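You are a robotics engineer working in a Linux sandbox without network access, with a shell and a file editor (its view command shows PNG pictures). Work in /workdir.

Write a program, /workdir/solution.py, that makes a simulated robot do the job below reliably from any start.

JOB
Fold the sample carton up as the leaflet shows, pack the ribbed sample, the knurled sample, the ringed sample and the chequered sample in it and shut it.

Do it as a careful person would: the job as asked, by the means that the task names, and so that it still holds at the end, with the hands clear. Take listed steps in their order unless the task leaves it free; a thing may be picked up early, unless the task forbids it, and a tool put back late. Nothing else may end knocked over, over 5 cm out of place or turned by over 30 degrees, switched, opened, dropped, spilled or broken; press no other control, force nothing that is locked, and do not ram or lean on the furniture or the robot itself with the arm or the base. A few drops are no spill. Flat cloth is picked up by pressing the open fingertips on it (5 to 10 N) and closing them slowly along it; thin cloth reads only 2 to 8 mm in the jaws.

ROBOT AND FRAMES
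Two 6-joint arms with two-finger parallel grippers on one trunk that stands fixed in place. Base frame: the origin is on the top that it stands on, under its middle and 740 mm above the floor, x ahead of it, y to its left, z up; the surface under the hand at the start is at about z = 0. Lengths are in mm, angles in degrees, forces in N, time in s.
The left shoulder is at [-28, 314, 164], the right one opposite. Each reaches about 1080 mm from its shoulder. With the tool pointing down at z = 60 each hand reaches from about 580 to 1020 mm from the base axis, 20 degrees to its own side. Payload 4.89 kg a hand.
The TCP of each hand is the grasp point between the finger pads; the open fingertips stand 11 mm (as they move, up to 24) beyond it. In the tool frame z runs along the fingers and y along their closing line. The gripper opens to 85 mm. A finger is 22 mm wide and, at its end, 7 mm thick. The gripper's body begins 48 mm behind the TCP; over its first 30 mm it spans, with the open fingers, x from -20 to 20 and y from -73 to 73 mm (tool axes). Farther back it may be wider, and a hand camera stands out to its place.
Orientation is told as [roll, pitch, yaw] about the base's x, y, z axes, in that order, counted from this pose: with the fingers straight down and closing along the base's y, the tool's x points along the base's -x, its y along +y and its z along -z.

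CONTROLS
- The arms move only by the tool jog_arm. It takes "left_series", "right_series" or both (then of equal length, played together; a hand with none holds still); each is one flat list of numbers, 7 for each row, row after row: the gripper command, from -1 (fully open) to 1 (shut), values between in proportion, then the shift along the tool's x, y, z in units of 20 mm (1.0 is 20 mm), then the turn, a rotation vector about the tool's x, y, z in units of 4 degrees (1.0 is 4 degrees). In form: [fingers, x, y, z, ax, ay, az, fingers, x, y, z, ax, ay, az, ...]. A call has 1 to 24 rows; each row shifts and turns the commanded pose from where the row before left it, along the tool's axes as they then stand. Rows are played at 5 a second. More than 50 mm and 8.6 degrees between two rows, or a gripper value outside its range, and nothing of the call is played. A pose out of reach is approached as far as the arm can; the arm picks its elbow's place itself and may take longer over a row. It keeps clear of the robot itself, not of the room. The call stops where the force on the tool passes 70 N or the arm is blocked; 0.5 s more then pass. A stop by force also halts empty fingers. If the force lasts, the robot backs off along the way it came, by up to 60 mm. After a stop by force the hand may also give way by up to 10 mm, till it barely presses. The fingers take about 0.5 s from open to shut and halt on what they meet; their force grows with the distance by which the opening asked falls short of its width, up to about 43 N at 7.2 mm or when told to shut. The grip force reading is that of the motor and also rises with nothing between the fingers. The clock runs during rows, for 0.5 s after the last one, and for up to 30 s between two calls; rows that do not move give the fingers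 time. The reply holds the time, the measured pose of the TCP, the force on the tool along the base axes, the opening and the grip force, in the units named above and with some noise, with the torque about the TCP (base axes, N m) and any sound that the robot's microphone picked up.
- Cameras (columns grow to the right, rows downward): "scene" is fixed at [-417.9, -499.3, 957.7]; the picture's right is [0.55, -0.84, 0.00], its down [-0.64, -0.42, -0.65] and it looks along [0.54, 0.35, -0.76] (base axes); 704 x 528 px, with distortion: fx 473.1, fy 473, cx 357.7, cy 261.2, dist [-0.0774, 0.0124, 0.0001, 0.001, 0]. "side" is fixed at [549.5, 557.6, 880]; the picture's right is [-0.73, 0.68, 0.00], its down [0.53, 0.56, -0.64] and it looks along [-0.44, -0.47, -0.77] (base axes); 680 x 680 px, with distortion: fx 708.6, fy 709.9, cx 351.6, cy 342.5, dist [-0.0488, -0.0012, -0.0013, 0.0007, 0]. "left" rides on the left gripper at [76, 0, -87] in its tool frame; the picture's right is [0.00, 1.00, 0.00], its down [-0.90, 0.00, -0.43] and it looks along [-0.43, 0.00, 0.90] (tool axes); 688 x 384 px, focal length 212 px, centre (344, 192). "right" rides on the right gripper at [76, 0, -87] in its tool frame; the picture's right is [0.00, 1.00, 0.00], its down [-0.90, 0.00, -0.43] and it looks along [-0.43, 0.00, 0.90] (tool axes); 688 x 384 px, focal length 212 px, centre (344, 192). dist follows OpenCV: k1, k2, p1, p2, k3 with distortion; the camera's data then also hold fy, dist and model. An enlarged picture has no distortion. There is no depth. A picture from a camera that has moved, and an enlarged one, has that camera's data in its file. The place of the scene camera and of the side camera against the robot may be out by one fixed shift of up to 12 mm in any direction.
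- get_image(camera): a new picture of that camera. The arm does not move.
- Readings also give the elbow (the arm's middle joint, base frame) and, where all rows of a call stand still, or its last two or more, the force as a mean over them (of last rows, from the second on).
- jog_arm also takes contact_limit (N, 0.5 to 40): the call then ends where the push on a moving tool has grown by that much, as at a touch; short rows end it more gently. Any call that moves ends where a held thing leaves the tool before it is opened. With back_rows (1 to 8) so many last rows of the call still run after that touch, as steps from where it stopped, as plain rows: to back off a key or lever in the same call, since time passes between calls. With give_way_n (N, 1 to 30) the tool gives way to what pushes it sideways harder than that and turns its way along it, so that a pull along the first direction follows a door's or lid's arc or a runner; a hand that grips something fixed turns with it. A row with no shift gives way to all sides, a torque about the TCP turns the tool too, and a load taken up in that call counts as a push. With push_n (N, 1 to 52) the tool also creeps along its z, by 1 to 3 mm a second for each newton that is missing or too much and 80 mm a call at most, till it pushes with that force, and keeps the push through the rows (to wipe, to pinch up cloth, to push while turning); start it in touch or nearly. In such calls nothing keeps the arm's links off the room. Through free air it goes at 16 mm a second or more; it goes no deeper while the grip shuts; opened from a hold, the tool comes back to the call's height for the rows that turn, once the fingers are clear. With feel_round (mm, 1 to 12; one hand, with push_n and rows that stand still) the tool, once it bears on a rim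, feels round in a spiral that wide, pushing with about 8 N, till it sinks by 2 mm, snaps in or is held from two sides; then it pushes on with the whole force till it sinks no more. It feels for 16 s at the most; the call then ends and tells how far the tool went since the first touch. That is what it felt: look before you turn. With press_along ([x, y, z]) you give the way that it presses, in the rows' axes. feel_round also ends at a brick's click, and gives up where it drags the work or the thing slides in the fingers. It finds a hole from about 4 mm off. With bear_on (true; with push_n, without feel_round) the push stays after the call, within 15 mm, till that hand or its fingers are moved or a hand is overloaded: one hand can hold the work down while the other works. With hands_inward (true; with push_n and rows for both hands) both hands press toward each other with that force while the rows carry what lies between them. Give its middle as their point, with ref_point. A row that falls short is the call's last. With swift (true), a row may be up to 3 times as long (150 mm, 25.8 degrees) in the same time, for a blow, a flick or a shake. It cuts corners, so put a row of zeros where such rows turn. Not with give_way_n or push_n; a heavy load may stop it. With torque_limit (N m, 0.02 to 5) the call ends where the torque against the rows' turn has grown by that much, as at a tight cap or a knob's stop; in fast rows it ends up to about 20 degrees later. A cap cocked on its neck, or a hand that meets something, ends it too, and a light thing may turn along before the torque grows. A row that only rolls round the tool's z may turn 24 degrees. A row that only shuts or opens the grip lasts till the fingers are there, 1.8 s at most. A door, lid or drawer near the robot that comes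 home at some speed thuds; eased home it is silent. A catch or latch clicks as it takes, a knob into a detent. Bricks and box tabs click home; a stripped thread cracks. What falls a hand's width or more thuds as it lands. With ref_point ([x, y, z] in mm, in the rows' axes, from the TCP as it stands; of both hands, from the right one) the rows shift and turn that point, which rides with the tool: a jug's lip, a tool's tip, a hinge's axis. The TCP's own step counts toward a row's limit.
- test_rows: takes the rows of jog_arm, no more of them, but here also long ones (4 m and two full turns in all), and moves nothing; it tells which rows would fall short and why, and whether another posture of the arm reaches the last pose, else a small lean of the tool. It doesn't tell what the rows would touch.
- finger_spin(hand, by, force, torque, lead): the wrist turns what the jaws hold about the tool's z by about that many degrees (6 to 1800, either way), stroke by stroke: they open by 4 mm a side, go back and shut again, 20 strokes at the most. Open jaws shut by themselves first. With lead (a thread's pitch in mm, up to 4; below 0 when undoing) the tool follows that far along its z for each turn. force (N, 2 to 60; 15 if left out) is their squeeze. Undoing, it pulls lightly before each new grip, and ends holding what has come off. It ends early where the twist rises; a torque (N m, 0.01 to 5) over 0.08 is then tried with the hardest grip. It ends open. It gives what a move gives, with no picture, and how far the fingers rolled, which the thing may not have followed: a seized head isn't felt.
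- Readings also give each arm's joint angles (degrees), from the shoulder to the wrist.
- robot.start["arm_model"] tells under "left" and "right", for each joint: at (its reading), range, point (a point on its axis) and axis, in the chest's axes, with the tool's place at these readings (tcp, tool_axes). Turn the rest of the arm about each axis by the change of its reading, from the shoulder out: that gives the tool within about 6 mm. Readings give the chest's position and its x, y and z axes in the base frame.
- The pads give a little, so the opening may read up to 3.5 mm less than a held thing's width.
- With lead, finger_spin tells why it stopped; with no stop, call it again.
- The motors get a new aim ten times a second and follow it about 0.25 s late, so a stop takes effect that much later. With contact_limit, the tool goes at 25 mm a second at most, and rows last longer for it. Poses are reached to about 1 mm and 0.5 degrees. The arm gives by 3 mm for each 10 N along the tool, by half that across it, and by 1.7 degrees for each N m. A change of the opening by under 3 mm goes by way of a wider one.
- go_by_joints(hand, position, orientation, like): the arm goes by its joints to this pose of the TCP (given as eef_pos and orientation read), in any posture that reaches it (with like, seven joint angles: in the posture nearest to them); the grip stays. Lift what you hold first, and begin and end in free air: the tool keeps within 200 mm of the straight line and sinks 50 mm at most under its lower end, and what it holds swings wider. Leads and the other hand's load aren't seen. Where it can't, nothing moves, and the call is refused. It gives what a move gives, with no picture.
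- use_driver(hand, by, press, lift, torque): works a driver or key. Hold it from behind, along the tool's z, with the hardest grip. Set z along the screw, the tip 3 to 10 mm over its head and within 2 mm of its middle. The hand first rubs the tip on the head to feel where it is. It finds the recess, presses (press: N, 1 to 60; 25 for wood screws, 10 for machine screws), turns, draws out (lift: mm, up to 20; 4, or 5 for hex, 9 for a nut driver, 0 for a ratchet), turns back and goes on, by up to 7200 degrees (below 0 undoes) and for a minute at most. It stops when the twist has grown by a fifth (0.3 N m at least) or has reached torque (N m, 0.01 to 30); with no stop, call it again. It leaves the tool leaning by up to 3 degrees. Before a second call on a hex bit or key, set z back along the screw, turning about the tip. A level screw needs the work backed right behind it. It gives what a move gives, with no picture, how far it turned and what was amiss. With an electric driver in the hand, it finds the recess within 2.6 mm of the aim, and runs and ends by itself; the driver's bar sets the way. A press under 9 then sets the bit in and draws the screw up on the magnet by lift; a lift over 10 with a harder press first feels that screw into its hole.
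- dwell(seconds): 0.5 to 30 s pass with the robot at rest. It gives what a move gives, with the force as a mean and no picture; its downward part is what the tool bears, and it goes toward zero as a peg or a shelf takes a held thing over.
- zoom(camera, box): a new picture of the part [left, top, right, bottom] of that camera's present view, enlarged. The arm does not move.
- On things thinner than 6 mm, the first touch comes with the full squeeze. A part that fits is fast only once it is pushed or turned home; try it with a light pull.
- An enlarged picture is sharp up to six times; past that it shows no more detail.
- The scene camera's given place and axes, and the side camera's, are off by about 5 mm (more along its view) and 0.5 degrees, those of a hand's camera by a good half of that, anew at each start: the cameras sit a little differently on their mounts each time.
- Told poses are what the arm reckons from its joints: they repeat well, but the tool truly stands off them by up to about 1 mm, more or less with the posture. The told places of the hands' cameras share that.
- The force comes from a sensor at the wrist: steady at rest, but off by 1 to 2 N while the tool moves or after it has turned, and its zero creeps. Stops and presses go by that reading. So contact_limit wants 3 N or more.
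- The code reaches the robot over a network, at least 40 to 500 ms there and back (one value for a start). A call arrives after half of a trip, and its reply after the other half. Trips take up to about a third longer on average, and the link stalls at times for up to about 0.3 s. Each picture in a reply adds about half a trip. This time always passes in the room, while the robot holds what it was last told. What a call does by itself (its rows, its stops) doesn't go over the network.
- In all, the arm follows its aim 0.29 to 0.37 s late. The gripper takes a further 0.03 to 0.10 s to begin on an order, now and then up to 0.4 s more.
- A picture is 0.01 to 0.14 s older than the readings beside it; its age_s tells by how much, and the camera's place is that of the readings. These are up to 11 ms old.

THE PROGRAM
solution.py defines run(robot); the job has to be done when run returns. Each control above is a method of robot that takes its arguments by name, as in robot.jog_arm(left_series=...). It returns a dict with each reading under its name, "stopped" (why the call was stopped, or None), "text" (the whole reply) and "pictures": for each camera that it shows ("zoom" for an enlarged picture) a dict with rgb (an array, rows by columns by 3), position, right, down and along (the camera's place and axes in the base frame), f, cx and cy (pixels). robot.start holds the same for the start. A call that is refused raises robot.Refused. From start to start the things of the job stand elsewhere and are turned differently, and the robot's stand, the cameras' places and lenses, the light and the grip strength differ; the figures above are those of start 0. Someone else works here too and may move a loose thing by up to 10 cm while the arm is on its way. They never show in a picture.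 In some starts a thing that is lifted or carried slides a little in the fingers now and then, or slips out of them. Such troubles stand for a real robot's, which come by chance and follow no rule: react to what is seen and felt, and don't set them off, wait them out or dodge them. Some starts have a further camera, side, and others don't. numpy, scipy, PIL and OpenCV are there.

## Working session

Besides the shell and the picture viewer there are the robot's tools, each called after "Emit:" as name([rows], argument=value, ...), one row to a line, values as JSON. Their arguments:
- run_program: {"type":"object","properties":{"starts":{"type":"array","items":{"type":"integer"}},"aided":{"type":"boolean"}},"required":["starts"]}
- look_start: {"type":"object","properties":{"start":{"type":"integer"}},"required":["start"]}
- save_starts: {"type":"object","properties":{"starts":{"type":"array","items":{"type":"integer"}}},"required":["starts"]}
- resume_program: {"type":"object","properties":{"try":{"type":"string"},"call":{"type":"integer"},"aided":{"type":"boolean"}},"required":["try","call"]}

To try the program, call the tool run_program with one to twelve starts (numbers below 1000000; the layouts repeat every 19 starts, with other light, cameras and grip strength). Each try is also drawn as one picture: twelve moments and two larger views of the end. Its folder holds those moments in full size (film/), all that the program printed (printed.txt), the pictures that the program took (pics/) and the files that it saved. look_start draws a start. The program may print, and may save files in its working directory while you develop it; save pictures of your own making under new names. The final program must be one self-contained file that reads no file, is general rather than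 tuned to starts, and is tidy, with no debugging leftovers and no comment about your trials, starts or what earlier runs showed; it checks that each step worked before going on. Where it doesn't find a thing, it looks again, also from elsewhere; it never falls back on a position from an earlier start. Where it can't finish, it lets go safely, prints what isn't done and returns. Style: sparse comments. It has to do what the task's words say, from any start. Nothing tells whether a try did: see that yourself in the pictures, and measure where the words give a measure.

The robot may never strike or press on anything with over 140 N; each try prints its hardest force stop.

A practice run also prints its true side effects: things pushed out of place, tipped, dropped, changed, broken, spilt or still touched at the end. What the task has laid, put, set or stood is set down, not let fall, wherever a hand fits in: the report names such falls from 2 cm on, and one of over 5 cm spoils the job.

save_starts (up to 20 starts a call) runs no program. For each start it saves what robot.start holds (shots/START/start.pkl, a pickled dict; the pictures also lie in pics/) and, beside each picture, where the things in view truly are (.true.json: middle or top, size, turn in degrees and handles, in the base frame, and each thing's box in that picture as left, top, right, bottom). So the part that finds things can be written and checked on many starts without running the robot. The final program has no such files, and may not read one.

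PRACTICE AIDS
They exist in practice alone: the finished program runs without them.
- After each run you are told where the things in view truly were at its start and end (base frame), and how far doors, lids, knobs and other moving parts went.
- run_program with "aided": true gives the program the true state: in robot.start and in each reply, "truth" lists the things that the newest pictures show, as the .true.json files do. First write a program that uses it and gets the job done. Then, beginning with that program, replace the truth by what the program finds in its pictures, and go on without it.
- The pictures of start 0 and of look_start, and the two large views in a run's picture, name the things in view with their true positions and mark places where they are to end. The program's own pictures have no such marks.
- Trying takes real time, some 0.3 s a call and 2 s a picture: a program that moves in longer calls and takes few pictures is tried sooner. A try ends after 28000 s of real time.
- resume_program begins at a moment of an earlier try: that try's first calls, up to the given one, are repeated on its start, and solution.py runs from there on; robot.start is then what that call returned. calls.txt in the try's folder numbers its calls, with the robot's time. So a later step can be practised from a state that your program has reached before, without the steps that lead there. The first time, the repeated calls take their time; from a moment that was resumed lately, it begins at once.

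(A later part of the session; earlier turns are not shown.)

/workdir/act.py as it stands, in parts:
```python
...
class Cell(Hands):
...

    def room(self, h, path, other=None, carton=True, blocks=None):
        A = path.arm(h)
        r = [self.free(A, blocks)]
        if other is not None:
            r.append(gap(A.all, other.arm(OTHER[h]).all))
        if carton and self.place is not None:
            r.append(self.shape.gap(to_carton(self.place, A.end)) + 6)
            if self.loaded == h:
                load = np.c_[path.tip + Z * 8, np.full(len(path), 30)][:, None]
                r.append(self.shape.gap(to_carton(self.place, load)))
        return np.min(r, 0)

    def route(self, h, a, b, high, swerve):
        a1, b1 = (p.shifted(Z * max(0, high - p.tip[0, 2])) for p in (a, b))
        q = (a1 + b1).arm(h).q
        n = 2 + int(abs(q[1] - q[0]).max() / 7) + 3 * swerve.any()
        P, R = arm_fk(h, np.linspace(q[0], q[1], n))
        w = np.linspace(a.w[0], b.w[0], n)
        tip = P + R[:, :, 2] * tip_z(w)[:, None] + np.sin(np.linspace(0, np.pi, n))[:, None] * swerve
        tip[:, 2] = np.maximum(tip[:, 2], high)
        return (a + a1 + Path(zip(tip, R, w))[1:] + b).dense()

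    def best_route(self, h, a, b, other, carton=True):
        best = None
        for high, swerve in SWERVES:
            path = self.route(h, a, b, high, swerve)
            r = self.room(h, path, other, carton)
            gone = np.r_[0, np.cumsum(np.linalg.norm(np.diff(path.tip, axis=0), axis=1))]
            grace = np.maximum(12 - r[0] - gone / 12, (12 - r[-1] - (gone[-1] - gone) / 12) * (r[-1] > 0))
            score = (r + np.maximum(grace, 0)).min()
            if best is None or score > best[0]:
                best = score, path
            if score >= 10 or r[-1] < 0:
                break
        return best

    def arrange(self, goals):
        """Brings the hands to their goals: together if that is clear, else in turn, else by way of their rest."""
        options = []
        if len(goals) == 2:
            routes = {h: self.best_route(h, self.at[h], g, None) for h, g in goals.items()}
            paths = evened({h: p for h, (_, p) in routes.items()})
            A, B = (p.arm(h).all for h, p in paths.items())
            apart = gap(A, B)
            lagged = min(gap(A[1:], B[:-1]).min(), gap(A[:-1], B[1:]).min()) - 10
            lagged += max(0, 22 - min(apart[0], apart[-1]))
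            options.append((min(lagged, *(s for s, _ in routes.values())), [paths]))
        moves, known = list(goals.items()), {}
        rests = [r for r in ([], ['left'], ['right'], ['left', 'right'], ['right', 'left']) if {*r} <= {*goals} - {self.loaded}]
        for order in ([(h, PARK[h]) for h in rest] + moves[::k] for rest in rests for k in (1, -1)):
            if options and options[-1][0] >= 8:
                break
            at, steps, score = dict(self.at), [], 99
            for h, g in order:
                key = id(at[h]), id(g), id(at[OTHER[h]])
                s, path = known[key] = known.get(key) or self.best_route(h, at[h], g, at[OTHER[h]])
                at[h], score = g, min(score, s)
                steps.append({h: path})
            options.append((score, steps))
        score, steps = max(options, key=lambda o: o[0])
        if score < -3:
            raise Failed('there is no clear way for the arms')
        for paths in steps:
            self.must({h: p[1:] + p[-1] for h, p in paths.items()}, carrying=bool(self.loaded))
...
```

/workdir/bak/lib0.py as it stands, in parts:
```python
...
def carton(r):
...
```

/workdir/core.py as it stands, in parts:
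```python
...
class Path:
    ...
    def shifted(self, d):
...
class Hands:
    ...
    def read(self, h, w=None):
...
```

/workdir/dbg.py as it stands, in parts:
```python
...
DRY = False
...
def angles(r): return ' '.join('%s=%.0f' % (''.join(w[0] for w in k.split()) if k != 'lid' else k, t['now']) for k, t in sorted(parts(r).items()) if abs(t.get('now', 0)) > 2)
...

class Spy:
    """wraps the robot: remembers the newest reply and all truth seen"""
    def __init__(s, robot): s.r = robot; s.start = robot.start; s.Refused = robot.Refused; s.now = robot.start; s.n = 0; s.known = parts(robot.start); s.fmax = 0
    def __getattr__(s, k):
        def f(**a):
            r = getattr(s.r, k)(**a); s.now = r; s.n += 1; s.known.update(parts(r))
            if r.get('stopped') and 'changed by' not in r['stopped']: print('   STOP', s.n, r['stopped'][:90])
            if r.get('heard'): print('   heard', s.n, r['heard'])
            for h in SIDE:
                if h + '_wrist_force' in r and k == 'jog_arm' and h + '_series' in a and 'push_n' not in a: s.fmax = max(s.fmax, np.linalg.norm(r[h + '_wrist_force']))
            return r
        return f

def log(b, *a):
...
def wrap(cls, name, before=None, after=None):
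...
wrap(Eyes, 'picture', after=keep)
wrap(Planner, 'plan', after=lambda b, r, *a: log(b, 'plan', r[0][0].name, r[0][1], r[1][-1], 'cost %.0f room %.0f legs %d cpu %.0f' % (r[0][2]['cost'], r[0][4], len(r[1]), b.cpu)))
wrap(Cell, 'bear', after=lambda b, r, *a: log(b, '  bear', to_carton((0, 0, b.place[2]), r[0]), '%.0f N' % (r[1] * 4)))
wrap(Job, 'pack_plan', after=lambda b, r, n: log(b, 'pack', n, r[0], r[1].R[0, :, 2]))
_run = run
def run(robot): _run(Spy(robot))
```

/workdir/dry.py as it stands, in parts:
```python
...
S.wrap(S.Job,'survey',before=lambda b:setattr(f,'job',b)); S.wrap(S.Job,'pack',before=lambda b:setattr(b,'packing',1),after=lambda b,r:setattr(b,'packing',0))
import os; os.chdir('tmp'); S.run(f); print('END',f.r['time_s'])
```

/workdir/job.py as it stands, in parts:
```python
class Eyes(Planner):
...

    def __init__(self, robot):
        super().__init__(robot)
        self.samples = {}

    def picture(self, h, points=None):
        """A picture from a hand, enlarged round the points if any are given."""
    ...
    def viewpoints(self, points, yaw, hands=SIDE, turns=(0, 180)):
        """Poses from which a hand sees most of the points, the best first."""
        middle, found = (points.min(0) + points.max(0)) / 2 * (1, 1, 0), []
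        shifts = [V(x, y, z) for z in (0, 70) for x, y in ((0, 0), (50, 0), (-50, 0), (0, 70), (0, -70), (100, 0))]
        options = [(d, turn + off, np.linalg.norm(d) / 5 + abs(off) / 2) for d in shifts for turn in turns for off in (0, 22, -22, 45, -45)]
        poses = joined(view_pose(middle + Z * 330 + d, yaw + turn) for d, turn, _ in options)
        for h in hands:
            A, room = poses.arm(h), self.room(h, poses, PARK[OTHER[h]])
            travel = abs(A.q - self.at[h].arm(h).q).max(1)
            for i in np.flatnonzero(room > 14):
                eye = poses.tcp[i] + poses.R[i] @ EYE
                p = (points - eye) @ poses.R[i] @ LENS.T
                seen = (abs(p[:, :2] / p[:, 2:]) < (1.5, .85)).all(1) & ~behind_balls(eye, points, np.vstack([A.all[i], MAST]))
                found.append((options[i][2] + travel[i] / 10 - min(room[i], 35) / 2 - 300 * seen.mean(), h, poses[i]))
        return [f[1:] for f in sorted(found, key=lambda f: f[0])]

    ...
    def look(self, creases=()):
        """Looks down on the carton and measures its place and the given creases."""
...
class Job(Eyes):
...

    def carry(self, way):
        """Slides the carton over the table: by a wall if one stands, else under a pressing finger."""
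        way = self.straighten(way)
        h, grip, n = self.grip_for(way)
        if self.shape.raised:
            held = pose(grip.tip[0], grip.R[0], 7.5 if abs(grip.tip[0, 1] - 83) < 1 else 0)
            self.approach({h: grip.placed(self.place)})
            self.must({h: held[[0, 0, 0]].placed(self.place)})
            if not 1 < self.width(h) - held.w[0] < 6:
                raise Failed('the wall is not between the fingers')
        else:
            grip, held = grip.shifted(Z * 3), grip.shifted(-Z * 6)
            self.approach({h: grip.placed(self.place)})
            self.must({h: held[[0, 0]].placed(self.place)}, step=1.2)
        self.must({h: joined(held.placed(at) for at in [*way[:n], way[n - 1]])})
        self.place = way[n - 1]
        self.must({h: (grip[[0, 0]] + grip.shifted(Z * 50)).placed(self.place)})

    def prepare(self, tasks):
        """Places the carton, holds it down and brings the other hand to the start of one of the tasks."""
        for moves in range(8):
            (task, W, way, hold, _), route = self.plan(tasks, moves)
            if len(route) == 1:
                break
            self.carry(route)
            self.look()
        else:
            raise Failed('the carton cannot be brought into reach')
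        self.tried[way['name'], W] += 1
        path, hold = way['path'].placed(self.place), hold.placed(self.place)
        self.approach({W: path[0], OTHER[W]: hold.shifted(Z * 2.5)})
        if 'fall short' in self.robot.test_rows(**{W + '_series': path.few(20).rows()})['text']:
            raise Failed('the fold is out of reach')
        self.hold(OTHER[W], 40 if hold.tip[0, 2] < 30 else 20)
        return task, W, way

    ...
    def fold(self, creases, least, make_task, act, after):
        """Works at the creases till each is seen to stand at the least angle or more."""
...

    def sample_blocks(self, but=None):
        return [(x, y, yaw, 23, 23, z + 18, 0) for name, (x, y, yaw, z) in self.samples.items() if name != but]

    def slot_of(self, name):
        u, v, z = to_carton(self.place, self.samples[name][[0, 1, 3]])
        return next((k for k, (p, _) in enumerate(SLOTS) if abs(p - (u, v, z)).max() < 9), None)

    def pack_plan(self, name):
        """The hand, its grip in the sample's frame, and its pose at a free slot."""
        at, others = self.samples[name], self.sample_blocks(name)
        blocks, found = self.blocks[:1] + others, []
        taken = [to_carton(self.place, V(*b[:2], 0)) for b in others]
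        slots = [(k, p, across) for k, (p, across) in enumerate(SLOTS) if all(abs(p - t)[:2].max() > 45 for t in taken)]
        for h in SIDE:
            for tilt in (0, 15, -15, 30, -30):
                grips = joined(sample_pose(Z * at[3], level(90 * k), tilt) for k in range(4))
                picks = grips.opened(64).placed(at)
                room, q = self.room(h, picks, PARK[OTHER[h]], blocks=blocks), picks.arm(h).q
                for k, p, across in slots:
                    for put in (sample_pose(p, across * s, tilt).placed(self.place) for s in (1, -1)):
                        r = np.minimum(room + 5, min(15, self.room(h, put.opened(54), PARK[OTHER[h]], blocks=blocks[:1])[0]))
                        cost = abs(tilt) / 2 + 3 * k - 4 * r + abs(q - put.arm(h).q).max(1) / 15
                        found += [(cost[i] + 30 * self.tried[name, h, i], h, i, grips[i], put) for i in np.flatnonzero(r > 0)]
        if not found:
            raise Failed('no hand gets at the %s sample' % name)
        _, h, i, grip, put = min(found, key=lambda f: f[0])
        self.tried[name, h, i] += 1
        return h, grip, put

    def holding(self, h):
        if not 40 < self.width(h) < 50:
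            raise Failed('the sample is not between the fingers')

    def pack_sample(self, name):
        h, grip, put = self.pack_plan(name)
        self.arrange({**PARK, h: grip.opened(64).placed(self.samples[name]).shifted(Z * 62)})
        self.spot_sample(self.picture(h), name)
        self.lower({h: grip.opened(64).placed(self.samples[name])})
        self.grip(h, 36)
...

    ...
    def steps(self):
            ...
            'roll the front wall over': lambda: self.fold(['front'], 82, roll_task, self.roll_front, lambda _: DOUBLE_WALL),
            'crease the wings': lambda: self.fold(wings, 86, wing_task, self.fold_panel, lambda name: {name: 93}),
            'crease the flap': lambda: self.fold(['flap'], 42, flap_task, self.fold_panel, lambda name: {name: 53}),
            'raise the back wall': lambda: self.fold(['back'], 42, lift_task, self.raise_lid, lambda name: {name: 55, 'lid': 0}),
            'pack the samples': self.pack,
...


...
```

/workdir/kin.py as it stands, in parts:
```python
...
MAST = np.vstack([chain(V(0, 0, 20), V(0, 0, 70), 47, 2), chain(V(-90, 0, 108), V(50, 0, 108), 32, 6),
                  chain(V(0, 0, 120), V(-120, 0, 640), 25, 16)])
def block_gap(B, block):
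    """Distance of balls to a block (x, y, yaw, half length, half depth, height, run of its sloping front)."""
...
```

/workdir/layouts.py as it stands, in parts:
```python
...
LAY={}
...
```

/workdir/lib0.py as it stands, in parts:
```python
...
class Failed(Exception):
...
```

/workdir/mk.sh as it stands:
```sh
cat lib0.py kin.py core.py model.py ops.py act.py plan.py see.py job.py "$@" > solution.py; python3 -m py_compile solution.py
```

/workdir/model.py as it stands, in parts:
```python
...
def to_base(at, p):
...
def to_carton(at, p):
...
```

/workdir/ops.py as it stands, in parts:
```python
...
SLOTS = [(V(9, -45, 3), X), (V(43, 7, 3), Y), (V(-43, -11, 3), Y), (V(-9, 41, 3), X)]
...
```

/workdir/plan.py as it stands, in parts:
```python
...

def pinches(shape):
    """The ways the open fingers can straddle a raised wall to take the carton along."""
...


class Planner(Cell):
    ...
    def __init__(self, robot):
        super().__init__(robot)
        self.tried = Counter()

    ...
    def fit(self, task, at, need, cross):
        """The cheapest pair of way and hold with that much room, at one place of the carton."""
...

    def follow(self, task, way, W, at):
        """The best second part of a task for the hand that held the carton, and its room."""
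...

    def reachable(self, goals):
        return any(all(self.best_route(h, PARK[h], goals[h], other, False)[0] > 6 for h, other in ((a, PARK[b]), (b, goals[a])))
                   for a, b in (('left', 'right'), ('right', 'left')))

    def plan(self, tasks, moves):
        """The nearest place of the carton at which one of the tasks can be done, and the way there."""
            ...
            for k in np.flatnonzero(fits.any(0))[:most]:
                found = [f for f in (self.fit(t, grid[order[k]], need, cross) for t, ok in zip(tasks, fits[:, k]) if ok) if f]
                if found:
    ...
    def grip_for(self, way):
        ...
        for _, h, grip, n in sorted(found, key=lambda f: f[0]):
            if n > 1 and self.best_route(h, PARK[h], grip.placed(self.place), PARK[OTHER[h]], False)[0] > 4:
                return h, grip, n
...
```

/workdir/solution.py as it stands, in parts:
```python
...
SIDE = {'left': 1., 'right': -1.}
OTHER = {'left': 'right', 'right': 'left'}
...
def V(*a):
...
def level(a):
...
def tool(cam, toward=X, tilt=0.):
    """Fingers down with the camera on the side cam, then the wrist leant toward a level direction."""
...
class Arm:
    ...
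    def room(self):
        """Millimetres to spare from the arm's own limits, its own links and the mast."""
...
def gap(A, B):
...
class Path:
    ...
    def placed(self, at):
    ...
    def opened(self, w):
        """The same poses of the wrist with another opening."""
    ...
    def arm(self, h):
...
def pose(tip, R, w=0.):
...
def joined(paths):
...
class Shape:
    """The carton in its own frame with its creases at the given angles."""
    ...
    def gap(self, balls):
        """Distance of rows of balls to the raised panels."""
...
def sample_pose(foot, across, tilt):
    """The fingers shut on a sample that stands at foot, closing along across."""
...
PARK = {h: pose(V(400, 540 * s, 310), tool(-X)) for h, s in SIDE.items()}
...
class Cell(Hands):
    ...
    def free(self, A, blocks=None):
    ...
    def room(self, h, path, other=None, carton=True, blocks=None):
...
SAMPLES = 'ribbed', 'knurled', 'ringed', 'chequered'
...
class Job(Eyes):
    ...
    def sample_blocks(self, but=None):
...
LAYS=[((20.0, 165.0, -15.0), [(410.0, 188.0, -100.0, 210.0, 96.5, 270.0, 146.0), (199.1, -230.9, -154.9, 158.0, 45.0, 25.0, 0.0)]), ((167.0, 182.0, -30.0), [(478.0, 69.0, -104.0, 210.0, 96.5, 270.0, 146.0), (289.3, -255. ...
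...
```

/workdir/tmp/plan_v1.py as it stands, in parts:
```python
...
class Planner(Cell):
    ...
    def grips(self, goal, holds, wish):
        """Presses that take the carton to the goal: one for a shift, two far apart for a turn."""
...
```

```bash
cd /workdir
export OMP_NUM_THREADS=1 OPENBLAS_NUM_THREADS=1; mkdir -p tmp/dry; time (seq 0 18 | timeout 560 xargs -P2 -I{} sh -c 'python3 dry.py {} > tmp/dry/{}.txt 2>&1'); for i in $(seq 0 18); do echo "$i: carries $(grep -c 'legs [2-9]\|legs 1[0-9]' tmp/dry/$i.txt) minroom $(grep -o 'room [-0-9]*' tmp/dry/$i.txt | sort -k2 -n | head -1) $(grep -h 'again\|Not done\|Error\|END' tmp/dry/$i.txt | cut -c1-150 | tr '\n' '|')"; done
```

```text
0: carries 11 minroom room 5 Trying again: there is no clear way for the arms|Trying again: there is no clear way for the arms|Trying again: there is no clear way for the arms|Trying again: there is no clear way for the arms|Trying again: there is no clear way for the arms|Trying again: there is no clear way for the arms|Trying again: there is no clear way for the arms|Trying again: there is no clear way for the arms|Trying again: there is no clear way for the arms|Trying again: there is no clear way for the arms|Trying again: there is no clear way for the arms|Trying again: there is no clear way for the arms|Not done: pack the samples; shut the lid. Reason: not all samples are in the carton.|END 1009.9|
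1: carries 4 minroom room 8 END 808.9|
2: carries 5 minroom room 6 Trying again: no hand gets at the chequered sample|Trying again: no hand gets at the chequered sample|Trying again: no hand gets at the chequered sample|Trying again: no hand gets at the chequered sample|Trying again: no hand gets at the chequered sample|Trying again: no hand gets at the chequered sample|Trying again: no hand gets at the chequered sample|Trying again: no hand gets at the chequered sample|Trying again: no hand gets at the chequered sample|Not done: pack the samples; shut the lid. Reason: not all samples are in the carton.|END 742.9|
3: carries 6 minroom room 9 Trying again: the arms cannot get at the flap|Trying again: the arms cannot get at the flap|Trying again: the arms cannot get at the flap|Trying again: the arms cannot get at the flap|Trying again: the arms cannot get at the flap|Not done: crease the flap; raise the back wall; pack the samples; shut the lid. Reason: the card does not stay folded.|END 610.8|
4: carries 9 minroom room 9 Trying again: no hand gets at the knurled sample|Trying again: no hand gets at the knurled sample|Trying again: no hand gets at the knurled sample|Trying again: no hand gets at the knurled sample|Trying again: no hand gets at the knurled sample|Trying again: no hand gets at the knurled sample|Trying again: no hand gets at the knurled sample|Trying again: no hand gets at the knurled sample|Trying again: no hand gets at the knurled sample|Trying again: no hand gets at the knurled sample|Trying again: no hand gets at the knurled sample|Not done: pack the samples; shut the lid. Reason: not all samples are in the carton.|END 814.1|
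5: carries 9 minroom room 10 END 911.1|
6: carries 6 minroom room 10 END 826.7|
7: carries 9 minroom room 5 Trying again: no hand gets at the ribbed sample|Trying again: no hand gets at the ribbed sample|Trying again: no hand gets at the ribbed sample|Trying again: no hand gets at the ribbed sample|Trying again: no hand gets at the ribbed sample|Trying again: no hand gets at the ribbed sample|Trying again: no hand gets at the ribbed sample|Trying again: no hand gets at the ribbed sample|Trying again: no hand gets at the ribbed sample|Trying again: no hand gets at the ribbed sample|Trying again: no hand gets at the ribbed sample|Trying again: no hand gets at the ribbed sample|Not done: pack the samples; shut the lid. Reason: not all samples are in the carton.|END 760.9|
8: carries 9 minroom room 6 Trying again: there is no clear way for the arms|Trying again: there is no clear way for the arms|Trying again: there is no clear way for the arms|Trying again: there is no clear way for the arms|Trying again: there is no clear way for the arms|Trying again: there is no clear way for the arms|Trying again: there is no clear way for the arms|Trying again: there is no clear way for the arms|Trying again: there is no clear way for the arms|Not done: pack the samples; shut the lid. Reason: not all samples are in the carton.|END 1038.5|
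9: carries 8 minroom room 6 END 911.9|
10: carries 6 minroom room 6 Trying again: there is no clear way for the arms|Trying again: there is no clear way for the arms|Trying again: there is no clear way for the arms|Trying again: there is no clear way for the arms|Trying again: there is no clear way for the arms|Trying again: there is no clear way for the arms|Trying again: there is no clear way for the arms|Trying again: there is no clear way for the arms|Trying again: there is no clear way for the arms|Trying again: there is no clear way for the arms|Not done: pack the samples; shut the lid. Reason: not all samples are in the carton.|END 935.1|
11: carries 8 minroom room 8 Trying again: there is no clear way for the arms|END 892.7|
12: carries 7 minroom room 8 END 875.5|
13: carries 8 minroom room 8 Trying again: the arms cannot get at the flap|Trying again: the arms cannot get at the flap|Trying again: the arms cannot get at the flap|Trying again: the arms cannot get at the flap|Trying again: the arms cannot get at the flap|Not done: crease the flap; raise the back wall; pack the samples; shut the lid. Reason: the card does not stay folded.|END 629.2|
14: carries 9 minroom room 14 Trying again: there is no clear way for the arms|Trying again: there is no clear way for the arms|Trying again: there is no clear way for the arms|Trying again: there is no clear way for the arms|Trying again: there is no clear way for the arms|Trying again: there is no clear way for the arms|Trying again: there is no clear way for the arms|Trying again: there is no clear way for the arms|Trying again: there is no clear way for the arms|Trying again: there is no clear way for the arms|Trying again: there is no clear way for the arms|Not done: pack the samples; shut the lid. Reason: not all samples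 are in the carton.|END 823.3|
15: carries 8 minroom room 6 Trying again: there is no clear way for the arms|Trying again: there is no clear way for the arms|Trying again: there is no clear way for the arms|Trying again: there is no clear way for the arms|Trying again: there is no clear way for the arms|Trying again: there is no clear way for the arms|Trying again: there is no clear way for the arms|Trying again: there is no clear way for the arms|Trying again: there is no clear way for the arms|Trying again: there is no clear way for the arms|Not done: pack the samples; shut the lid. Reason: not all samples are in the carton.|END 1047.5|
16: carries 6 minroom room 9 Trying again: there is no clear way for the arms|Trying again: there is no clear way for the arms|Trying again: there is no clear way for the arms|Trying again: there is no clear way for the arms|END 900.9|
17: carries 7 minroom room 8 END 880.7|
18: carries 8 minroom room 10 Trying again: the arms cannot get at the flap|Trying again: the arms cannot get at the flap|Trying again: the arms cannot get at the flap|Trying again: the arms cannot get at the flap|Trying again: the arms cannot get at the flap|Not done: crease the flap; raise the back wall; pack the samples; shut the lid. Reason: the card does not stay folded.|END 646.2|
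real	6m45.500s
user	11m41.328s
sys	0m10.758s
```

```bash
cd /workdir && for i in 3 13 18 0 2 4 7 8 10 14 15 16; do echo "== $i"; grep -v "again\|samples {" tmp/dry/$i.txt | grep -A100 "plan ('wing'" | grep -v "Not done" | cut -c1-70 | awk '!s[$3$4$5$6$7$8$9]++' | tail -7; done; python3 -c "
from layouts import LAY
import numpy as np
for i,l in LAY.items(): print(i,l['samples'].round().astype(int).tolist())"
```

```text
== 3
[199 t478] plan ('wing', -1) left [155. 168. -86.] cost 30 room 25 leg
[224 t539] plan ('wing', 1) right [195. 268. -86.] cost 30 room 22 leg
END 610.8
== 13
[212 t501] plan ('wing', -1) left [127. 165. -98.] cost 30 room 17 leg
[237 t560] plan ('wing', 1) right [187. 285. -68.] cost 30 room 25 leg
END 629.2
== 18
[218 t510] plan ('wing', -1) left [149. 161. -94.] cost 30 room 19 leg
[243 t570] plan ('wing', 1) right [189. 241. -94.] cost 30 room 16 leg
END 646.2
== 0
[218 t498] plan ('wing', -1) left [150. 185. -90.] cost 30 room 15 leg
[244 t562] plan ('wing', 1) left [ 190.  205. -105.] cost 30 room 15 l
[269 t623] plan flap right [210. 305. -15.] cost 15 room 15 legs 13 cp
[297 t684] plan back right [190. 225.   0.] cost 15 room 15 legs 5 cpu
[323 t741] pack ribbed right [ 0.5 -0.  -0.9]
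END 1009.9
== 2
[216 t513] plan ('wing', 1) left [112. 120.  21.] cost 0 room 19 legs 
[233 t557] plan flap right [112. 120.  21.] cost 0 room 28 legs 1 cpu 
[247 t585] plan back right [132. 120.  21.] cost 0 room 23 legs 2 cpu 
[272 t641] pack ribbed right [ 0.  0. -1.]
[287 t674] pack knurled right [ 0.  0. -1.]
[301 t700] pack ringed right [ 0.   0.3 -1. ]
END 742.9
== 4
[214 t523] plan ('wing', -1) left [141. 168. -88.] cost 30 room 15 leg
[239 t588] plan ('wing', 1) left [ 221.  168. -103.] cost 30 room 17 l
[264 t647] plan flap right [221. 268. -13.] cost 0 room 35 legs 13 cpu
[290 t704] plan back right [241. 268. -13.] cost 0 room 22 legs 2 cpu 
[317 t765] pack ribbed left [-0.3  0.  -1. ]
END 814.1
== 7
[218 t525] plan ('wing', -1) left [147.  145.  -95.4] cost 30 room 18 
[243 t586] plan ('wing', 1) right [187.  285.  -65.4] cost 30 room 23 
[270 t655] plan flap right [247.  305.  -20.4] cost 15 room 26 legs 7 
[293 t699] plan back right [247.  305.  -20.4] cost 0 room 25 legs 1 c
END 760.9
== 8
[311 t743] pack ribbed left [ 0.  0. -1.]
[325 t770] pack knurled right [ 0.  0. -1.]
[342 t812] pack ringed right [ 0.   0.5 -0.9]
[362 t851] pack ringed right [ 0.5 -0.  -0.9]
[422 t976] pack ringed left [ 0.5 -0.  -0.9]
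[439 t1016] pack chequered right [ 0.   0.5 -0.9]
END 1038.5
== 10
[226 t535] plan ('wing', 1) left [100. 119.  28.] cost 0 room 26 legs 
[242 t583] plan flap right [100. 119.  28.] cost 0 room 12 legs 1 cpu 
[257 t613] plan back right [120. 139.  28.] cost 0 room 19 legs 2 cpu 
[282 t670] pack ribbed right [ 0.  0. -1.]
[299 t708] pack knurled right [ 0.   0.5 -0.9]
[313 t735] pack ringed right [-0.5  0.  -0.9]
END 935.1
== 14
[303 t726] pack ribbed left [ 0.   0.3 -1. ]
[305 t727] pack ribbed left [ 0.   0.5 -0.9]
[307 t729] pack ribbed left [ 0.3 -0.  -1. ]
[315 t735] pack ribbed right [ 0.3 -0.  -1. ]
[329 t763] pack knurled left [ 0.5 -0.  -0.9]
[339 t784] pack knurled left [ 0.   0.5 -0.9]
END 823.3
== 15
[271 t635] plan flap right [ 91. 176.  27.] cost 0 room 38 legs 1 cpu 
[287 t668] plan back right [ 91. 176.  27.] cost 0 room 14 legs 1 cpu 
[303 t709] pack ribbed right [ 0.  0. -1.]
[321 t754] pack knurled right [ 0.  0. -1.]
[338 t798] pack ringed right [-0.3  0.  -1. ]
[349 t820] pack ringed right [ 0.   0.3 -1. ]
END 1047.5
== 16
[292 t669] pack ribbed left [ 0.3 -0.  -1. ]
[308 t702] pack knurled left [ 0.   0.5 -0.9]
[322 t731] pack knurled right [ 0.3 -0.  -1. ]
[339 t773] pack ringed right [-0.  -0.5 -0.9]
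[357 t816] pack chequered left [-0.  -0.5 -0.9]
[373 t855] plan lid right [262. 244. -19.] cost 0 room 32 legs 1 cpu 0
END 900.9
0 [[97, -279], [166, -246], [235, -214], [304, -182]]
1 [[179, -278], [254, -263], [328, -247], [402, -231]]
2 [[386, -244], [319, -281], [253, -319], [187, -356]]
3 [[23, -245], [97, -258], [172, -270], [247, -283]]
4 [[238, -405], [221, -331], [204, -257], [188, -183]]
5 [[70, -174], [135, -213], [200, -253], [264, -293]]
6 [[204, -254], [275, -280], [347, -307], [418, -334]]
7 [[242, -308], [167, -296], [92, -284], [16, -273]]
8 [[307, -166], [271, -233], [234, -300], [197, -366]]
9 [[190, -284], [263, -264], [337, -243], [410, -223]]
10 [[272, -268], [196, -272], [120, -276], [44, -281]]
11 [[389, -323], [322, -287], [256, -250], [189, -213]]
12 [[172, -270], [247, -284], [321, -299], [396, -314]]
13 [[307, -293], [239, -259], [171, -225], [103, -192]]
14 [[41, -248], [116, -237], [191, -226], [266, -215]]
15 [[342, -255], [267, -250], [191, -245], [115, -241]]
16 [[4, -246], [80, -243], [156, -239], [232, -236]]
17 [[186, -258], [257, -232], [329, -206], [400, -181]]
18 [[42, -215], [115, -235], [188, -255], [262, -276]]
```

```bash
cd /workdir && cat > tmp/reach.py <<'E'
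import sys; sys.path.insert(0,'/workdir')
from solution import *
from layouts import LAY
import json,glob
class B(Job):
    def __init__(s): s.blocks=[]; s.place=None; s.loaded=None; s.shape=Shape({})
def rest(h,az,r=330,z=420):
    s=SIDE[h]; a=az*s
    return pose(V(60,420*s,z)+level(a)*r, tool(level(a+180)))
for h in SIDE:
  for az in (-60,-20,20,60,100,140): A=rest(h,az).arm(h); print(h,az,A.q[0],A.room())
for i in range(19):
    th={}
    for f in glob.glob(f'/workdir/shots/{i}/pics/*.true.json'):
        for t in json.load(open(f))['things']: th[t['name']]=t
    b=B(); b.blocks=LAYS[i][1]; b.samples={n:V(*th[n+' sample']['centre'][:2],th[n+' sample']['yaw'],7) for n in SAMPLES}
    out=[]
    for n in SAMPLES:
        at=b.samples[n]; blocks=b.blocks[:1]+b.sample_blocks(n); res={}
        for h in SIDE:
            rests=[PARK[OTHER[h]]]+([rest(OTHER[h],az) for az in (-60,60,100,140)] if h=='left' else [])
            best=[]
            for R in rests:
                picks=joined(sample_pose(Z*7,level(90*k),t) for t in (0,15,-15,30,-30) for k in range(4)).opened(64).placed(at)
                A=picks.arm(h); r=np.minimum(b.free(A,b.blocks[:1]),gap(A.all,R.arm(OTHER[h]).all)); r2=b.free(A,blocks)
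                best.append(int(np.where(r2>0,r,-99).max()))
            res[h[0]]=best
        out.append('%s %s R%s L%s'%(n[:2],at[:2].astype(int),res['r'][0],res['l']))
        del b.samples[n]
    print(i,' | '.join(o for o in out if int(o.split(' R')[1].split()[0])<15))
E
export OMP_NUM_THREADS=1 OPENBLAS_NUM_THREADS=1; python3 tmp/reach.py
```

```text
left -60 [ 36.  -23.2  93.6  70.4  90.  -24. ] [83.8]
left -20 [ -4.  -23.2  93.6  70.4  90.  -24. ] [83.8]
left 20 [-44.  -23.2  93.6  70.4  90.  -24. ] [83.8]
left 60 [-84.  -23.2  93.6  70.4  90.  -24. ] [83.8]
left 100 [-124.   -23.2   93.6   70.4   90.   -24. ] [83.8]
left 140 [-164.   -23.2   93.6   70.4   90.   -24. ] [24.2]
right -60 [ 36.  -23.2  93.6  70.4  90.  -24. ] [83.8]
right -20 [ -4.  -23.2  93.6  70.4  90.  -24. ] [83.8]
right 20 [-44.  -23.2  93.6  70.4  90.  -24. ] [83.8]
right 60 [-84.  -23.2  93.6  70.4  90.  -24. ] [83.8]
right 100 [-124.   -23.2   93.6   70.4   90.   -24. ] [83.8]
right 140 [-164.   -23.2   93.6   70.4   90.   -24. ] [24.2]
0 
1 
2 
3 
4 
5 
6 
7 
8 
9 
10 
11 
12 
13 
14 
15 
16 
17 
18 
```

```bash
cd /workdir && python3 - <<'E'
s=open('act.py').read()
a=s.index('    def room(self'); b=s.index('    def route(')
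s=s[:a]+'''    def room(self, h, path, other=None, place=None, loaded=False):
        A = path.arm(h)
        r = [self.free(A)]
        if other is not None:
            r.append(gap(A.all, other.arm(OTHER[h]).all))
        if place is not None:
            r.append(self.shape.gap(to_carton(place, A.end)) + 6)
        if loaded:
            load = np.c_[path.tip + Z * 8, np.full(len(path), 30)][:, None]
            r += [self.shape.gap(to_carton(place, load)), gap(load, MAST), gap(load, A.root)]
        return np.min(r, 0)

'''+s[b:]
s=s.replace('def best_route(self, h, a, b, other, carton=True):','def best_route(self, h, a, b, *around):').replace('r = self.room(h, path, other, carton)','r = self.room(h, path, *around)')
s=s.replace('self.best_route(h, self.at[h], g, None) for','self.best_route(h, self.at[h], g, None, self.place) for')
s=s.replace('self.best_route(h, at[h], g, at[OTHER[h]])','self.best_route(h, at[h], g, at[OTHER[h]], self.place, h == self.loaded)')
open('act.py','w').write(s)

s=open('plan.py').read()
s=s.replace('goals[h], other, False)[0] > 6','goals[h], other)[0] > 6').replace('PARK[OTHER[h]], False)[0] > 4','PARK[OTHER[h]])[0] > 4')
s=s.replace('def plan(self, tasks, moves):','def plan(self, tasks, fit, moves):').replace('(self.fit(t, grid[order[k]], need, cross)','(fit(t, grid[order[k]], need, cross)')
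s=s.replace('''def pinches(shape):''','''class Packing:
    """The grips on a sample that stands at (x, y, yaw, z), and the poses that set it into the free slots."""

    def __init__(self, name, at, shape, slots):
        self.name, self.at, self.shapes = name, at, [shape]
        tilts = 0, 15, -15, 30, -30
        self.grips = joined(sample_pose(Z * at[3], level(90 * k), tilt) for tilt in tilts for k in range(4))
        self.puts = joined(sample_pose(p, across * s, tilt) for tilt in tilts for p, across in slots for s in (1, -1))
        grip_tilt, put_tilt = np.repeat(tilts, 4), np.repeat(tilts, 2 * len(slots))
        self.pairs = (grip_tilt[:, None] == put_tilt) & (shape.gap(self.puts.opened(54).arm('left').hand) > 0)
        self.cost = abs(put_tilt) / 2 + np.arange(len(put_tilt)) // 2 % len(slots) * 3
        self.picks = {}


def pinches(shape):''')
s=s.replace('''    def follow(self''','''    def fit_sample(self, task, at, need, _):
        """The cheapest hand, grip and slot with that much room, at one place of the carton."""
        found = []
        for h in SIDE:
            rest = PARK[OTHER[h]].arm(OTHER[h]).all
            picks, puts = task.grips.opened(64).placed(task.at), task.puts.opened(54).placed(at)
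            if h not in task.picks:
                A = picks.arm(h)
                close = np.min([self.shape.gap(to_carton(self.place, A.end))] + [block_gap(A.hand, b) for b in self.sample_blocks(task.name)], 0)
                task.picks[h] = A.q, np.minimum(np.minimum(self.free(A, self.blocks[:1]), gap(A.all, rest)), 15 + 2 * close - 99 * (close < 0))
            (q, room), B = task.picks[h], puts.arm(h)
            room = np.minimum(room[:, None], np.minimum(self.free(B), gap(B.all, rest)))
            cost = task.cost - 2 * np.minimum(room, 25) + abs(q[:, None] - B.q).max(2) / 12
            found += [(cost[i, j] + 30 * self.tried[task.name, h, i], h, i, j) for i, j in np.argwhere(task.pairs & (room >= need))]
        for cost, h, i, j in sorted(found)[:4]:
            a, b = task.grips[i].placed(task.at).shifted(Z * 62), task.puts[j].placed(at).shifted(Z * 75)
            if min(self.best_route(h, a, b, PARK[OTHER[h]], at, True)[0], self.best_route(h, PARK[h], a, PARK[OTHER[h]], at)[0]) > 4:
                return cost, task, h, i, j

    def sample_blocks(self, but):
        return [(x, y, yaw, 23, 23, z + 18, 0) for name, (x, y, yaw, z) in self.samples.items() if name != but]

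    def follow(self''')
s=s.replace('self.tried = Counter()','self.tried, self.samples = Counter(), {}')
open('plan.py','w').write(s)

s=open('job.py').read()
s=s.replace('''    def __init__(self, robot):
        super().__init__(robot)
        self.samples = {}

''','')
s=s.replace('self.room(h, poses, PARK[OTHER[h]])','self.room(h, poses, PARK[OTHER[h]], self.place)')
a=s.index('    def prepare(self'); b=s.index("        self.tried[way['name'], W] += 1")
s=s[:a]+'''    def position(self, tasks, fit):
        """Moves the carton till one of the tasks can be done; tells how."""
        for moves in range(8):
            how, route = self.plan(tasks, fit, moves)
            if len(route) == 1:
                return how
            self.carry(route)
            self.look()
        raise Failed('the carton cannot be brought into reach')

    def prepare(self, tasks):
        """Places the carton, holds it down and brings the other hand to the start of one of the tasks."""
        task, W, way, hold, _ = self.position(tasks, self.fit)
'''+s[b:]
a=s.index('    def sample_blocks('); b=s.index('    def slot_of(')
s=s[:a]+s[b:]
a=s.index('    def pack_plan('); b=s.index('    def holding(')
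s=s[:a]+s[b:]
s=s.replace('''        h, grip, put = self.pack_plan(name)
''','''        taken = [to_carton(self.place, V(*b[:2], 0)) for b in self.sample_blocks(name)]
        slots = [(p, across) for p, across in SLOTS if all(abs(p - t)[:2].max() > 45 for t in taken)]
        task, h, i, j = self.position([Packing(name, self.samples[name], self.shape, slots)], self.fit_sample)
        self.tried[name, h, i] += 1
        grip, put = task.grips[i], task.puts[j].placed(self.place)
''')
s=s.replace('''        self.place = way[n - 1]
''','''        self.moved_to(way[n - 1])
''')
s=s.replace('''    def carry(self, way):''','''    def moved_to(self, place):
        """Notes the carton's new place and that of the samples in it."""
        for name, (x, y, yaw, z) in self.samples.items():
            p = to_carton(self.place, V(x, y, z))
            if abs(p[:2]).max() < 80:
                self.samples[name] = V(*to_base(place, p)[:2], yaw + place[2] - self.place[2], z)
        self.place = place

    def carry(self, way):''')
w="""            'crease the wings': lambda: self.fold(wings, 86, wing_task, self.fold_panel, lambda name: {name: 93}),
"""
f="""            'crease the flap': lambda: self.fold(['flap'], 42, flap_task, self.fold_panel, lambda name: {name: 53}),
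"""
s=s.replace(w+f,f+w)
open('job.py','w').write(s)

s=open('dbg.py').read()
a=s.index("wrap(Planner, 'plan'"); b=s.index("wrap(Cell, 'bear'")
s=s[:a]+'''wrap(Planner, 'plan', after=lambda b, r, *a: log(b, 'plan', r[0][0].name, r[0][1], r[1][-1], 'cost %.0f room %.0f' % (r[0][2]['cost'], r[0][4]) if len(r[0]) == 5 else r[0][0].grips.R[r[0][2], :, 2], 'legs %d cpu %.0f' % (len(r[1]), b.cpu)))
'''+s[b:]
s='\n'.join(l for l in s.split('\n') if 'pack_plan' not in l)
open('dbg.py','w').write(s)

s=open('dry.py').read()
a=s.index("import os;")
s=s[:a]+'''import os; os.chdir('tmp'); N=sys.argv[1]
job=S.Job(S.Spy(f)); f.job=job; steps=list(job.steps().items()); k0=int(sys.argv[2]) if len(sys.argv)>2 else 0; k1=int(sys.argv[3]) if len(sys.argv)>3 else 99
if k0:
    st,f.r=pickle.load(open(f'dry/{N}_{k0}.pkl','rb')); job.__dict__.update(st)
try:
    for k,(title,step) in list(enumerate(steps))[k0:k1]:
        step(); pickle.dump(({k:v for k,v in job.__dict__.items() if k!='robot'},f.r),open(f'dry/{N}_{k+1}.pkl','wb'))
except S.Failed as e: print('Not done',title,e)
print('END',round(f.r['time_s']))
'''
open('dry.py','w').write(s)
E
cat > drys.sh <<'E'
# drys.sh "layouts" [from [to]]
export OMP_NUM_THREADS=1 OPENBLAS_NUM_THREADS=1
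echo $1 | tr ' ' '\n' | timeout 575 xargs -P2 -I{} sh -c "python3 dry.py {} $2 $3 > tmp/dry/{}.txt 2>&1"
for i in $1; do echo "$i: carries $(grep -c 'legs [2-9]\|legs 1[0-9]' tmp/dry/$i.txt) minroom $(grep -o 'room [-0-9]*' tmp/dry/$i.txt | sort -k2 -n | head -1) $(grep -h 'again\|Not done\|Error\|END' tmp/dry/$i.txt | cut -c1-90 | uniq -c | tr -s ' ' | tr '\n' '|')"; done
E
sh mk.sh dbg.py aid.py && time sh drys.sh "$(seq -s' ' 0 18)"
```

```text
0: carries 12 minroom room 9  1 END 978|
1: carries 4 minroom room 8  1 END 781|
2: carries 6 minroom room 6  1 END 839|
3: carries 9 minroom room 7  1 END 928|
4: carries 9 minroom room 6  1 END 962|
5: carries 13 minroom room 12  1 END 986|
6: carries 6 minroom room 10  1 END 822|
7: carries 11 minroom room 8  1 END 992|
8: carries 11 minroom room 6  1 END 981|
9: carries 7 minroom room 6  1 END 875|
10: carries 6 minroom room 6  1 END 839|
11: carries 8 minroom room 8  1 END 900|
12: carries 7 minroom room 8  1 END 875|
13: carries 9 minroom room 8  6 Trying again: the arms cannot get at the ('wing', -1)| 1 Not done crease the wings the card does not stay folded| 1 END 641|
14: carries 8 minroom room 11  1 END 891|
15: carries 10 minroom room 6  1 END 935|
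16: carries 8 minroom room 9  1 END 865|
17: carries 9 minroom room 10  1 END 923|
18: carries 12 minroom room 7  1 END 978|
real	5m42.860s
user	10m34.888s
sys	0m11.606s
```

```bash
cd /workdir && python3 - <<'E'
s=open('dbg.py').read()
s=s.replace("class Spy:","""import builtins
def print(*a):
    if DRY or str(a[0]).startswith('Not done'): builtins.print(*a)
    if not DRY:
        with open('log.txt', 'a') as f: builtins.print(*a, file=f)

class Spy:""")
s=s.replace("def run(robot): _run(Spy(robot))","""def run(robot):
    r = Spy(robot)
    try: _run(r)
    except Exception:
        import traceback; print('Not done', traceback.format_exc()[-700:])
    print('END', r.n, angles({'truth': list(r.known.values())}))""")
open('dbg.py','w').write(s)
E
sh mk.sh dbg.py aid.py
```

```text
(no output)
```

Emit:
run_program(starts=[19,20,21,22,23,24,25,26,27,28,29,30], aided=true)

```text
start 19: the program ran to its end; ended at 633 s after 294 calls; force stops 0; side effects: none; picture: runs/053_start19/film.png
truly, at the start (base frame, mm): sample carton middle [20.0, 165.0, 2.0], turned 165.0 degrees; ribbed sample middle [97.0, -279.0, 16.0], turned -62.0 degrees; sample carton inside top [20.0, 164.0, 3.0], turned 165.0 degrees; knurled sample middle [166.0, -246.0, 16.0], turned -67.0 degrees; ringed sample middle [235.0, -214.0, 16.0], turned -63.0 degrees; chequered sample middle [304.0, -182.0, 16.0], turned -67.0 degrees; sample carton leaflet middle [410.0, 188.0, 133.0], turned -100.0 degrees; sample board middle [199.0, -231.0, 4.0], turned -65.0 degrees
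truly, at the end (base frame, mm): sample carton middle [57.0, 125.0, 2.0], turned 77.0 degrees; ribbed sample middle [97.0, -279.0, 16.0], turned -62.0 degrees; sample carton inside top [55.0, 125.0, 3.0], turned 77.0 degrees; knurled sample middle [166.0, -246.0, 16.0], turned -67.0 degrees; ringed sample middle [235.0, -214.0, 16.0], turned -63.0 degrees; chequered sample middle [304.0, -182.0, 16.0], turned -67.0 degrees; sample carton right back ear middle [-16.0, 198.0, 29.0], turned to 82.3 degrees (shut 90.0, open 0.0); sample carton right side middle [75.0, 206.0, 27.0], turned to 86.8 degrees (shut 90.0, open 0.0); sample carton left back ear middle [-41.0, 92.0, 28.0], turned to 81.9 degrees (shut 90.0, open 0.0); sample carton back wall middle [-53.0, 150.0, 2.0], turned to 0.4 degrees (shut 90.0, open 0.0); sample carton right lid wing middle [-139.0, 269.0, 2.0], turned to 1.3 degrees (shut 90.0, open 0.0); sample carton lid middle [-157.0, 174.0, 1.0], turned to -0.7 degrees (shut 90.0, open 0.0); sample carton left side middle [38.0, 45.0, 27.0], turned to 88.2 degrees (shut 90.0, open 0.0); sample carton inner wall middle [151.0, 103.0, 60.0], turned to 59.9 degrees (shut 90.0, open 0.0); sample carton right front ear middle [152.0, 158.0, 29.0], turned to 84.6 degrees (shut 90.0, open 0.0); sample carton wall top middle [172.0, 98.0, 44.0], turned to 39.5 degrees (shut 90.0, open 0.0)
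truly, parts that move: sample carton left front ear turns from 90 (shut) to 0 (open) degrees: -0 at the start, -34.5 to 147.2 on the way, 85.7 at the end; sample carton left side turns from 90 (shut) to 0 (open) degrees: -0 at the start, -0 to 148.3 on the way, 88.2 at the end; sample carton left back ear turns from 90 (shut) to 0 (open) degrees: 0 at the start, -34.5 to 134.3 on the way, 81.9 at the end; sample carton back wall turns from 90 (shut) to 0 (open) degrees: -0 at the start, -1.5 to 1.1 on the way, 0.4 at the end; sample carton front wall turns from 90 (shut) to 0 (open) degrees: -0 at the start, -0.3 to 89.4 on the way, 50.5 at the end; sample carton left lid wing turns from 90 (shut) to 0 (open) degrees: 0 at the start, 0 to 0.3 on the way, 0.3 at the end; sample carton right side turns from 90 (shut) to 0 (open) degrees: -0 at the start, -0 to 146.9 on the way, 86.8 at the end; sample carton right back ear turns from 90 (shut) to 0 (open) degrees: 0 at the start, -28 to 122.5 on the way, 82.3 at the end
Not done: roll the front wall over; crease the flap; crease the wings; raise the back wall; pack the samples; shut the lid. Reason: the card does not stay folded.

start 20: the program ran to its end; ended at 492 s after 199 calls; force stops 0; side effects: backdrop cloth was pushed out of place; parcel front is still touched; parcel inner is still touched; picture: runs/053_start20/film.png
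truly, at the start (base frame, mm): sample carton middle [167.0, 182.0, 2.0], turned 150.0 degrees; ribbed sample middle [180.0, -278.0, 16.0], turned -75.0 degrees; sample carton inside top [166.0, 180.0, 3.0], turned 150.0 degrees; knurled sample middle [254.0, -262.0, 16.0], turned -80.0 degrees; ringed sample middle [328.0, -246.0, 16.0], turned -76.0 degrees; chequered sample middle [403.0, -231.0, 16.0], turned -80.0 degrees; sample carton leaflet middle [478.0, 70.0, 133.0], turned -104.0 degrees
truly, at the end (base frame, mm): sample carton middle [653.0, 66.0, 222.0], turned 7.0 degrees; ribbed sample middle [180.0, -278.0, 16.0], turned -75.0 degrees; sample carton inside top [653.0, 67.0, 224.0], turned 7.0 degrees; knurled sample middle [254.0, -262.0, 16.0], turned -80.0 degrees; ringed sample middle [328.0, -246.0, 16.0], turned -76.0 degrees; chequered sample middle [403.0, -231.0, 16.0], turned -80.0 degrees; sample carton wall top middle [663.0, -19.0, 271.0], turned to 68.3 degrees (shut 90.0, open 0.0); sample carton inner wall middle [663.0, -15.0, 247.0], turned to 111.6 degrees (shut 90.0, open 0.0); sample carton front wall middle [664.0, -21.0, 244.0], turned to 90.0 degrees (shut 90.0, open 0.0); sample carton left front ear middle [611.0, -25.0, 245.0], turned to 89.7 degrees (shut 90.0, open 0.0); sample carton right front ear middle [715.0, -12.0, 245.0], turned to 89.6 degrees (shut 90.0, open 0.0); sample carton left side middle [572.0, 55.0, 247.0], turned to 88.4 degrees (shut 90.0, open 0.0); sample carton right side middle [735.0, 74.0, 248.0], turned to 89.5 degrees (shut 90.0, open 0.0); sample carton lid flap middle [616.0, 377.0, 286.0], turned to -0.7 degrees (shut 90.0, open 0.0); sample carton right back ear middle [696.0, 156.0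, 252.0], turned to 84.7 degrees (shut 90.0, open 0.0); sample carton left back ear middle [589.0, 144.0, 252.0], turned to 82.0 degrees (shut 90.0, open 0.0)
truly, parts that move: sample carton front wall turns from 90 (shut) to 0 (open) degrees: -0 at the start, -0.4 to 90.4 on the way, 90 at the end; sample carton left side turns from 90 (shut) to 0 (open) degrees: -0 at the start, -0 to 146.9 on the way, 88.4 at the end; sample carton wall top turns from 90 (shut) to 0 (open) degrees: -0 at the start, -0.4 to 73.9 on the way, 68.3 at the end; sample carton left front ear turns from 90 (shut) to 0 (open) degrees: -0 at the start, -28.1 to 154.5 on the way, 89.7 at the end; sample carton inner wall turns from 90 (shut) to 0 (open) degrees: -0 at the start, -0 to 111.6 on the way, 111.6 at the end; sample carton right side turns from 90 (shut) to 0 (open) degrees: -0 at the start, -0 to 146.4 on the way, 89.5 at the end; sample carton back wall turns from 90 (shut) to 0 (open) degrees: -0 at the start, -2.9 to 50 on the way, 23.9 at the end; sample carton right front ear turns from 90 (shut) to 0 (open) degrees: -0 at the start, -27.9 to 132.1 on the way, 89.6 at the end
Not done: crease the flap; crease the wings; raise the back wall; pack the samples; shut the lid. Reason: no hand gets to a place to look from.

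start 21: the program ran to its end; ended at 980 s after 434 calls; force stops 1, the hardest at 70 N; side effects: none; picture: runs/053_start21/film.png
truly, at the start (base frame, mm): sample carton middle [72.0, 180.0, 2.0], turned 156.0 degrees; ribbed sample middle [386.0, -244.0, 16.0], turned 122.0 degrees; sample carton inside top [71.0, 178.0, 3.0], turned 156.0 degrees; knurled sample middle [319.0, -281.0, 16.0], turned 117.0 degrees; ringed sample middle [253.0, -319.0, 16.0], turned 122.0 degrees; chequered sample middle [187.0, -356.0, 16.0], turned 118.0 degrees; sample carton leaflet middle [449.0, 85.0, 133.0], turned -80.0 degrees; sample board middle [288.0, -299.0, 4.0], turned 120.0 degrees
truly, at the end (base frame, mm): sample carton middle [139.0, 151.0, 2.0], turned -168.0 degrees; ribbed sample middle [386.0, -244.0, 16.0], turned 122.0 degrees; sample carton inside top [140.0, 149.0, 3.0], turned -168.0 degrees; knurled sample middle [319.0, -281.0, 16.0], turned 117.0 degrees; ringed sample middle [253.0, -319.0, 16.0], turned 122.0 degrees; chequered sample middle [187.0, -356.0, 16.0], turned 118.0 degrees; sample carton right lid wing middle [106.0, -54.0, 89.0], turned to 91.7 degrees (shut 90.0, open 0.0); sample carton lid middle [182.0, -45.0, 70.0], turned to -1.2 degrees (shut 90.0, open 0.0); sample carton right back ear middle [105.0, 54.0, 28.0], turned to 83.2 degrees (shut 90.0, open 0.0); sample carton lid flap middle [197.0, -115.0, 132.0], turned to 54.7 degrees (shut 90.0, open 0.0); sample carton left lid wing middle [256.0, -22.0, 89.0], turned to 89.4 degrees (shut 90.0, open 0.0); sample carton back wall middle [162.0, 45.0, 15.0], turned to 31.8 degrees (shut 90.0, open 0.0); sample carton right side middle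 [59.0, 133.0, 27.0], turned to 87.6 degrees (shut 90.0, open 0.0); sample carton left back ear middle [212.0, 78.0, 29.0], turned to 83.9 degrees (shut 90.0, open 0.0); sample carton left side middle [221.0, 168.0, 27.0], turned to 85.6 degrees (shut 90.0, open 0.0); sample carton right front ear middle [68.0, 225.0, 28.0], turned to 80.1 degrees (shut 90.0, open 0.0)
truly, parts that move: sample carton left front ear turns from 90 (shut) to 0 (open) degrees: -0 at the start, -33.6 to 128.6 on the way, 82.9 at the end; sample carton left side turns from 90 (shut) to 0 (open) degrees: -0 at the start, -0 to 148.1 on the way, 85.6 at the end; sample carton front wall turns from 90 (shut) to 0 (open) degrees: -0 at the start, -0.1 to 89 on the way, 13.4 at the end; sample carton wall top turns from 90 (shut) to 0 (open) degrees: -0 at the start, -0 to 85 on the way, 43.4 at the end; sample carton inner wall turns from 90 (shut) to 0 (open) degrees: -0 at the start, -0 to 104.2 on the way, 53.7 at the end; sample carton back wall turns from 90 (shut) to 0 (open) degrees: -0 at the start, -21.6 to 33.7 on the way, 31.8 at the end; sample carton left back ear turns from 90 (shut) to 0 (open) degrees: 0 at the start, -33.6 to 136.1 on the way, 83.9 at the end; sample carton right side turns from 90 (shut) to 0 (open) degrees: -0 at the start, -0.1 to 146.8 on the way, 87.6 at the end
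Not done: raise the back wall; pack the samples; shut the lid. Reason: the card does not stay folded.

start 22: the program ran to its end; ended at 657 s after 257 calls; force stops 0; side effects: parcel front is still touched; parcel inner is still touched; picture: runs/053_start22/film.png
truly, at the start (base frame, mm): sample carton middle [35.0, 168.0, 2.0], turned -176.0 degrees; ribbed sample middle [23.0, -245.0, 16.0], turned -97.0 degrees; sample carton inside top [35.0, 166.0, 3.0], turned -176.0 degrees; knurled sample middle [97.0, -258.0, 16.0], turned -102.0 degrees; ringed sample middle [172.0, -270.0, 16.0], turned -98.0 degrees; chequered sample middle [247.0, -283.0, 16.0], turned -101.0 degrees; sample carton leaflet middle [425.0, 103.0, 133.0], turned -81.0 degrees; sample carton left lid wing middle [146.0, -48.0, 2.0], turned to 0.0 degrees (shut 90.0, open 0.0); sample carton left back ear middle [149.0, 63.0, 2.0], turned to 0.0 degrees (shut 90.0, open 0.0)
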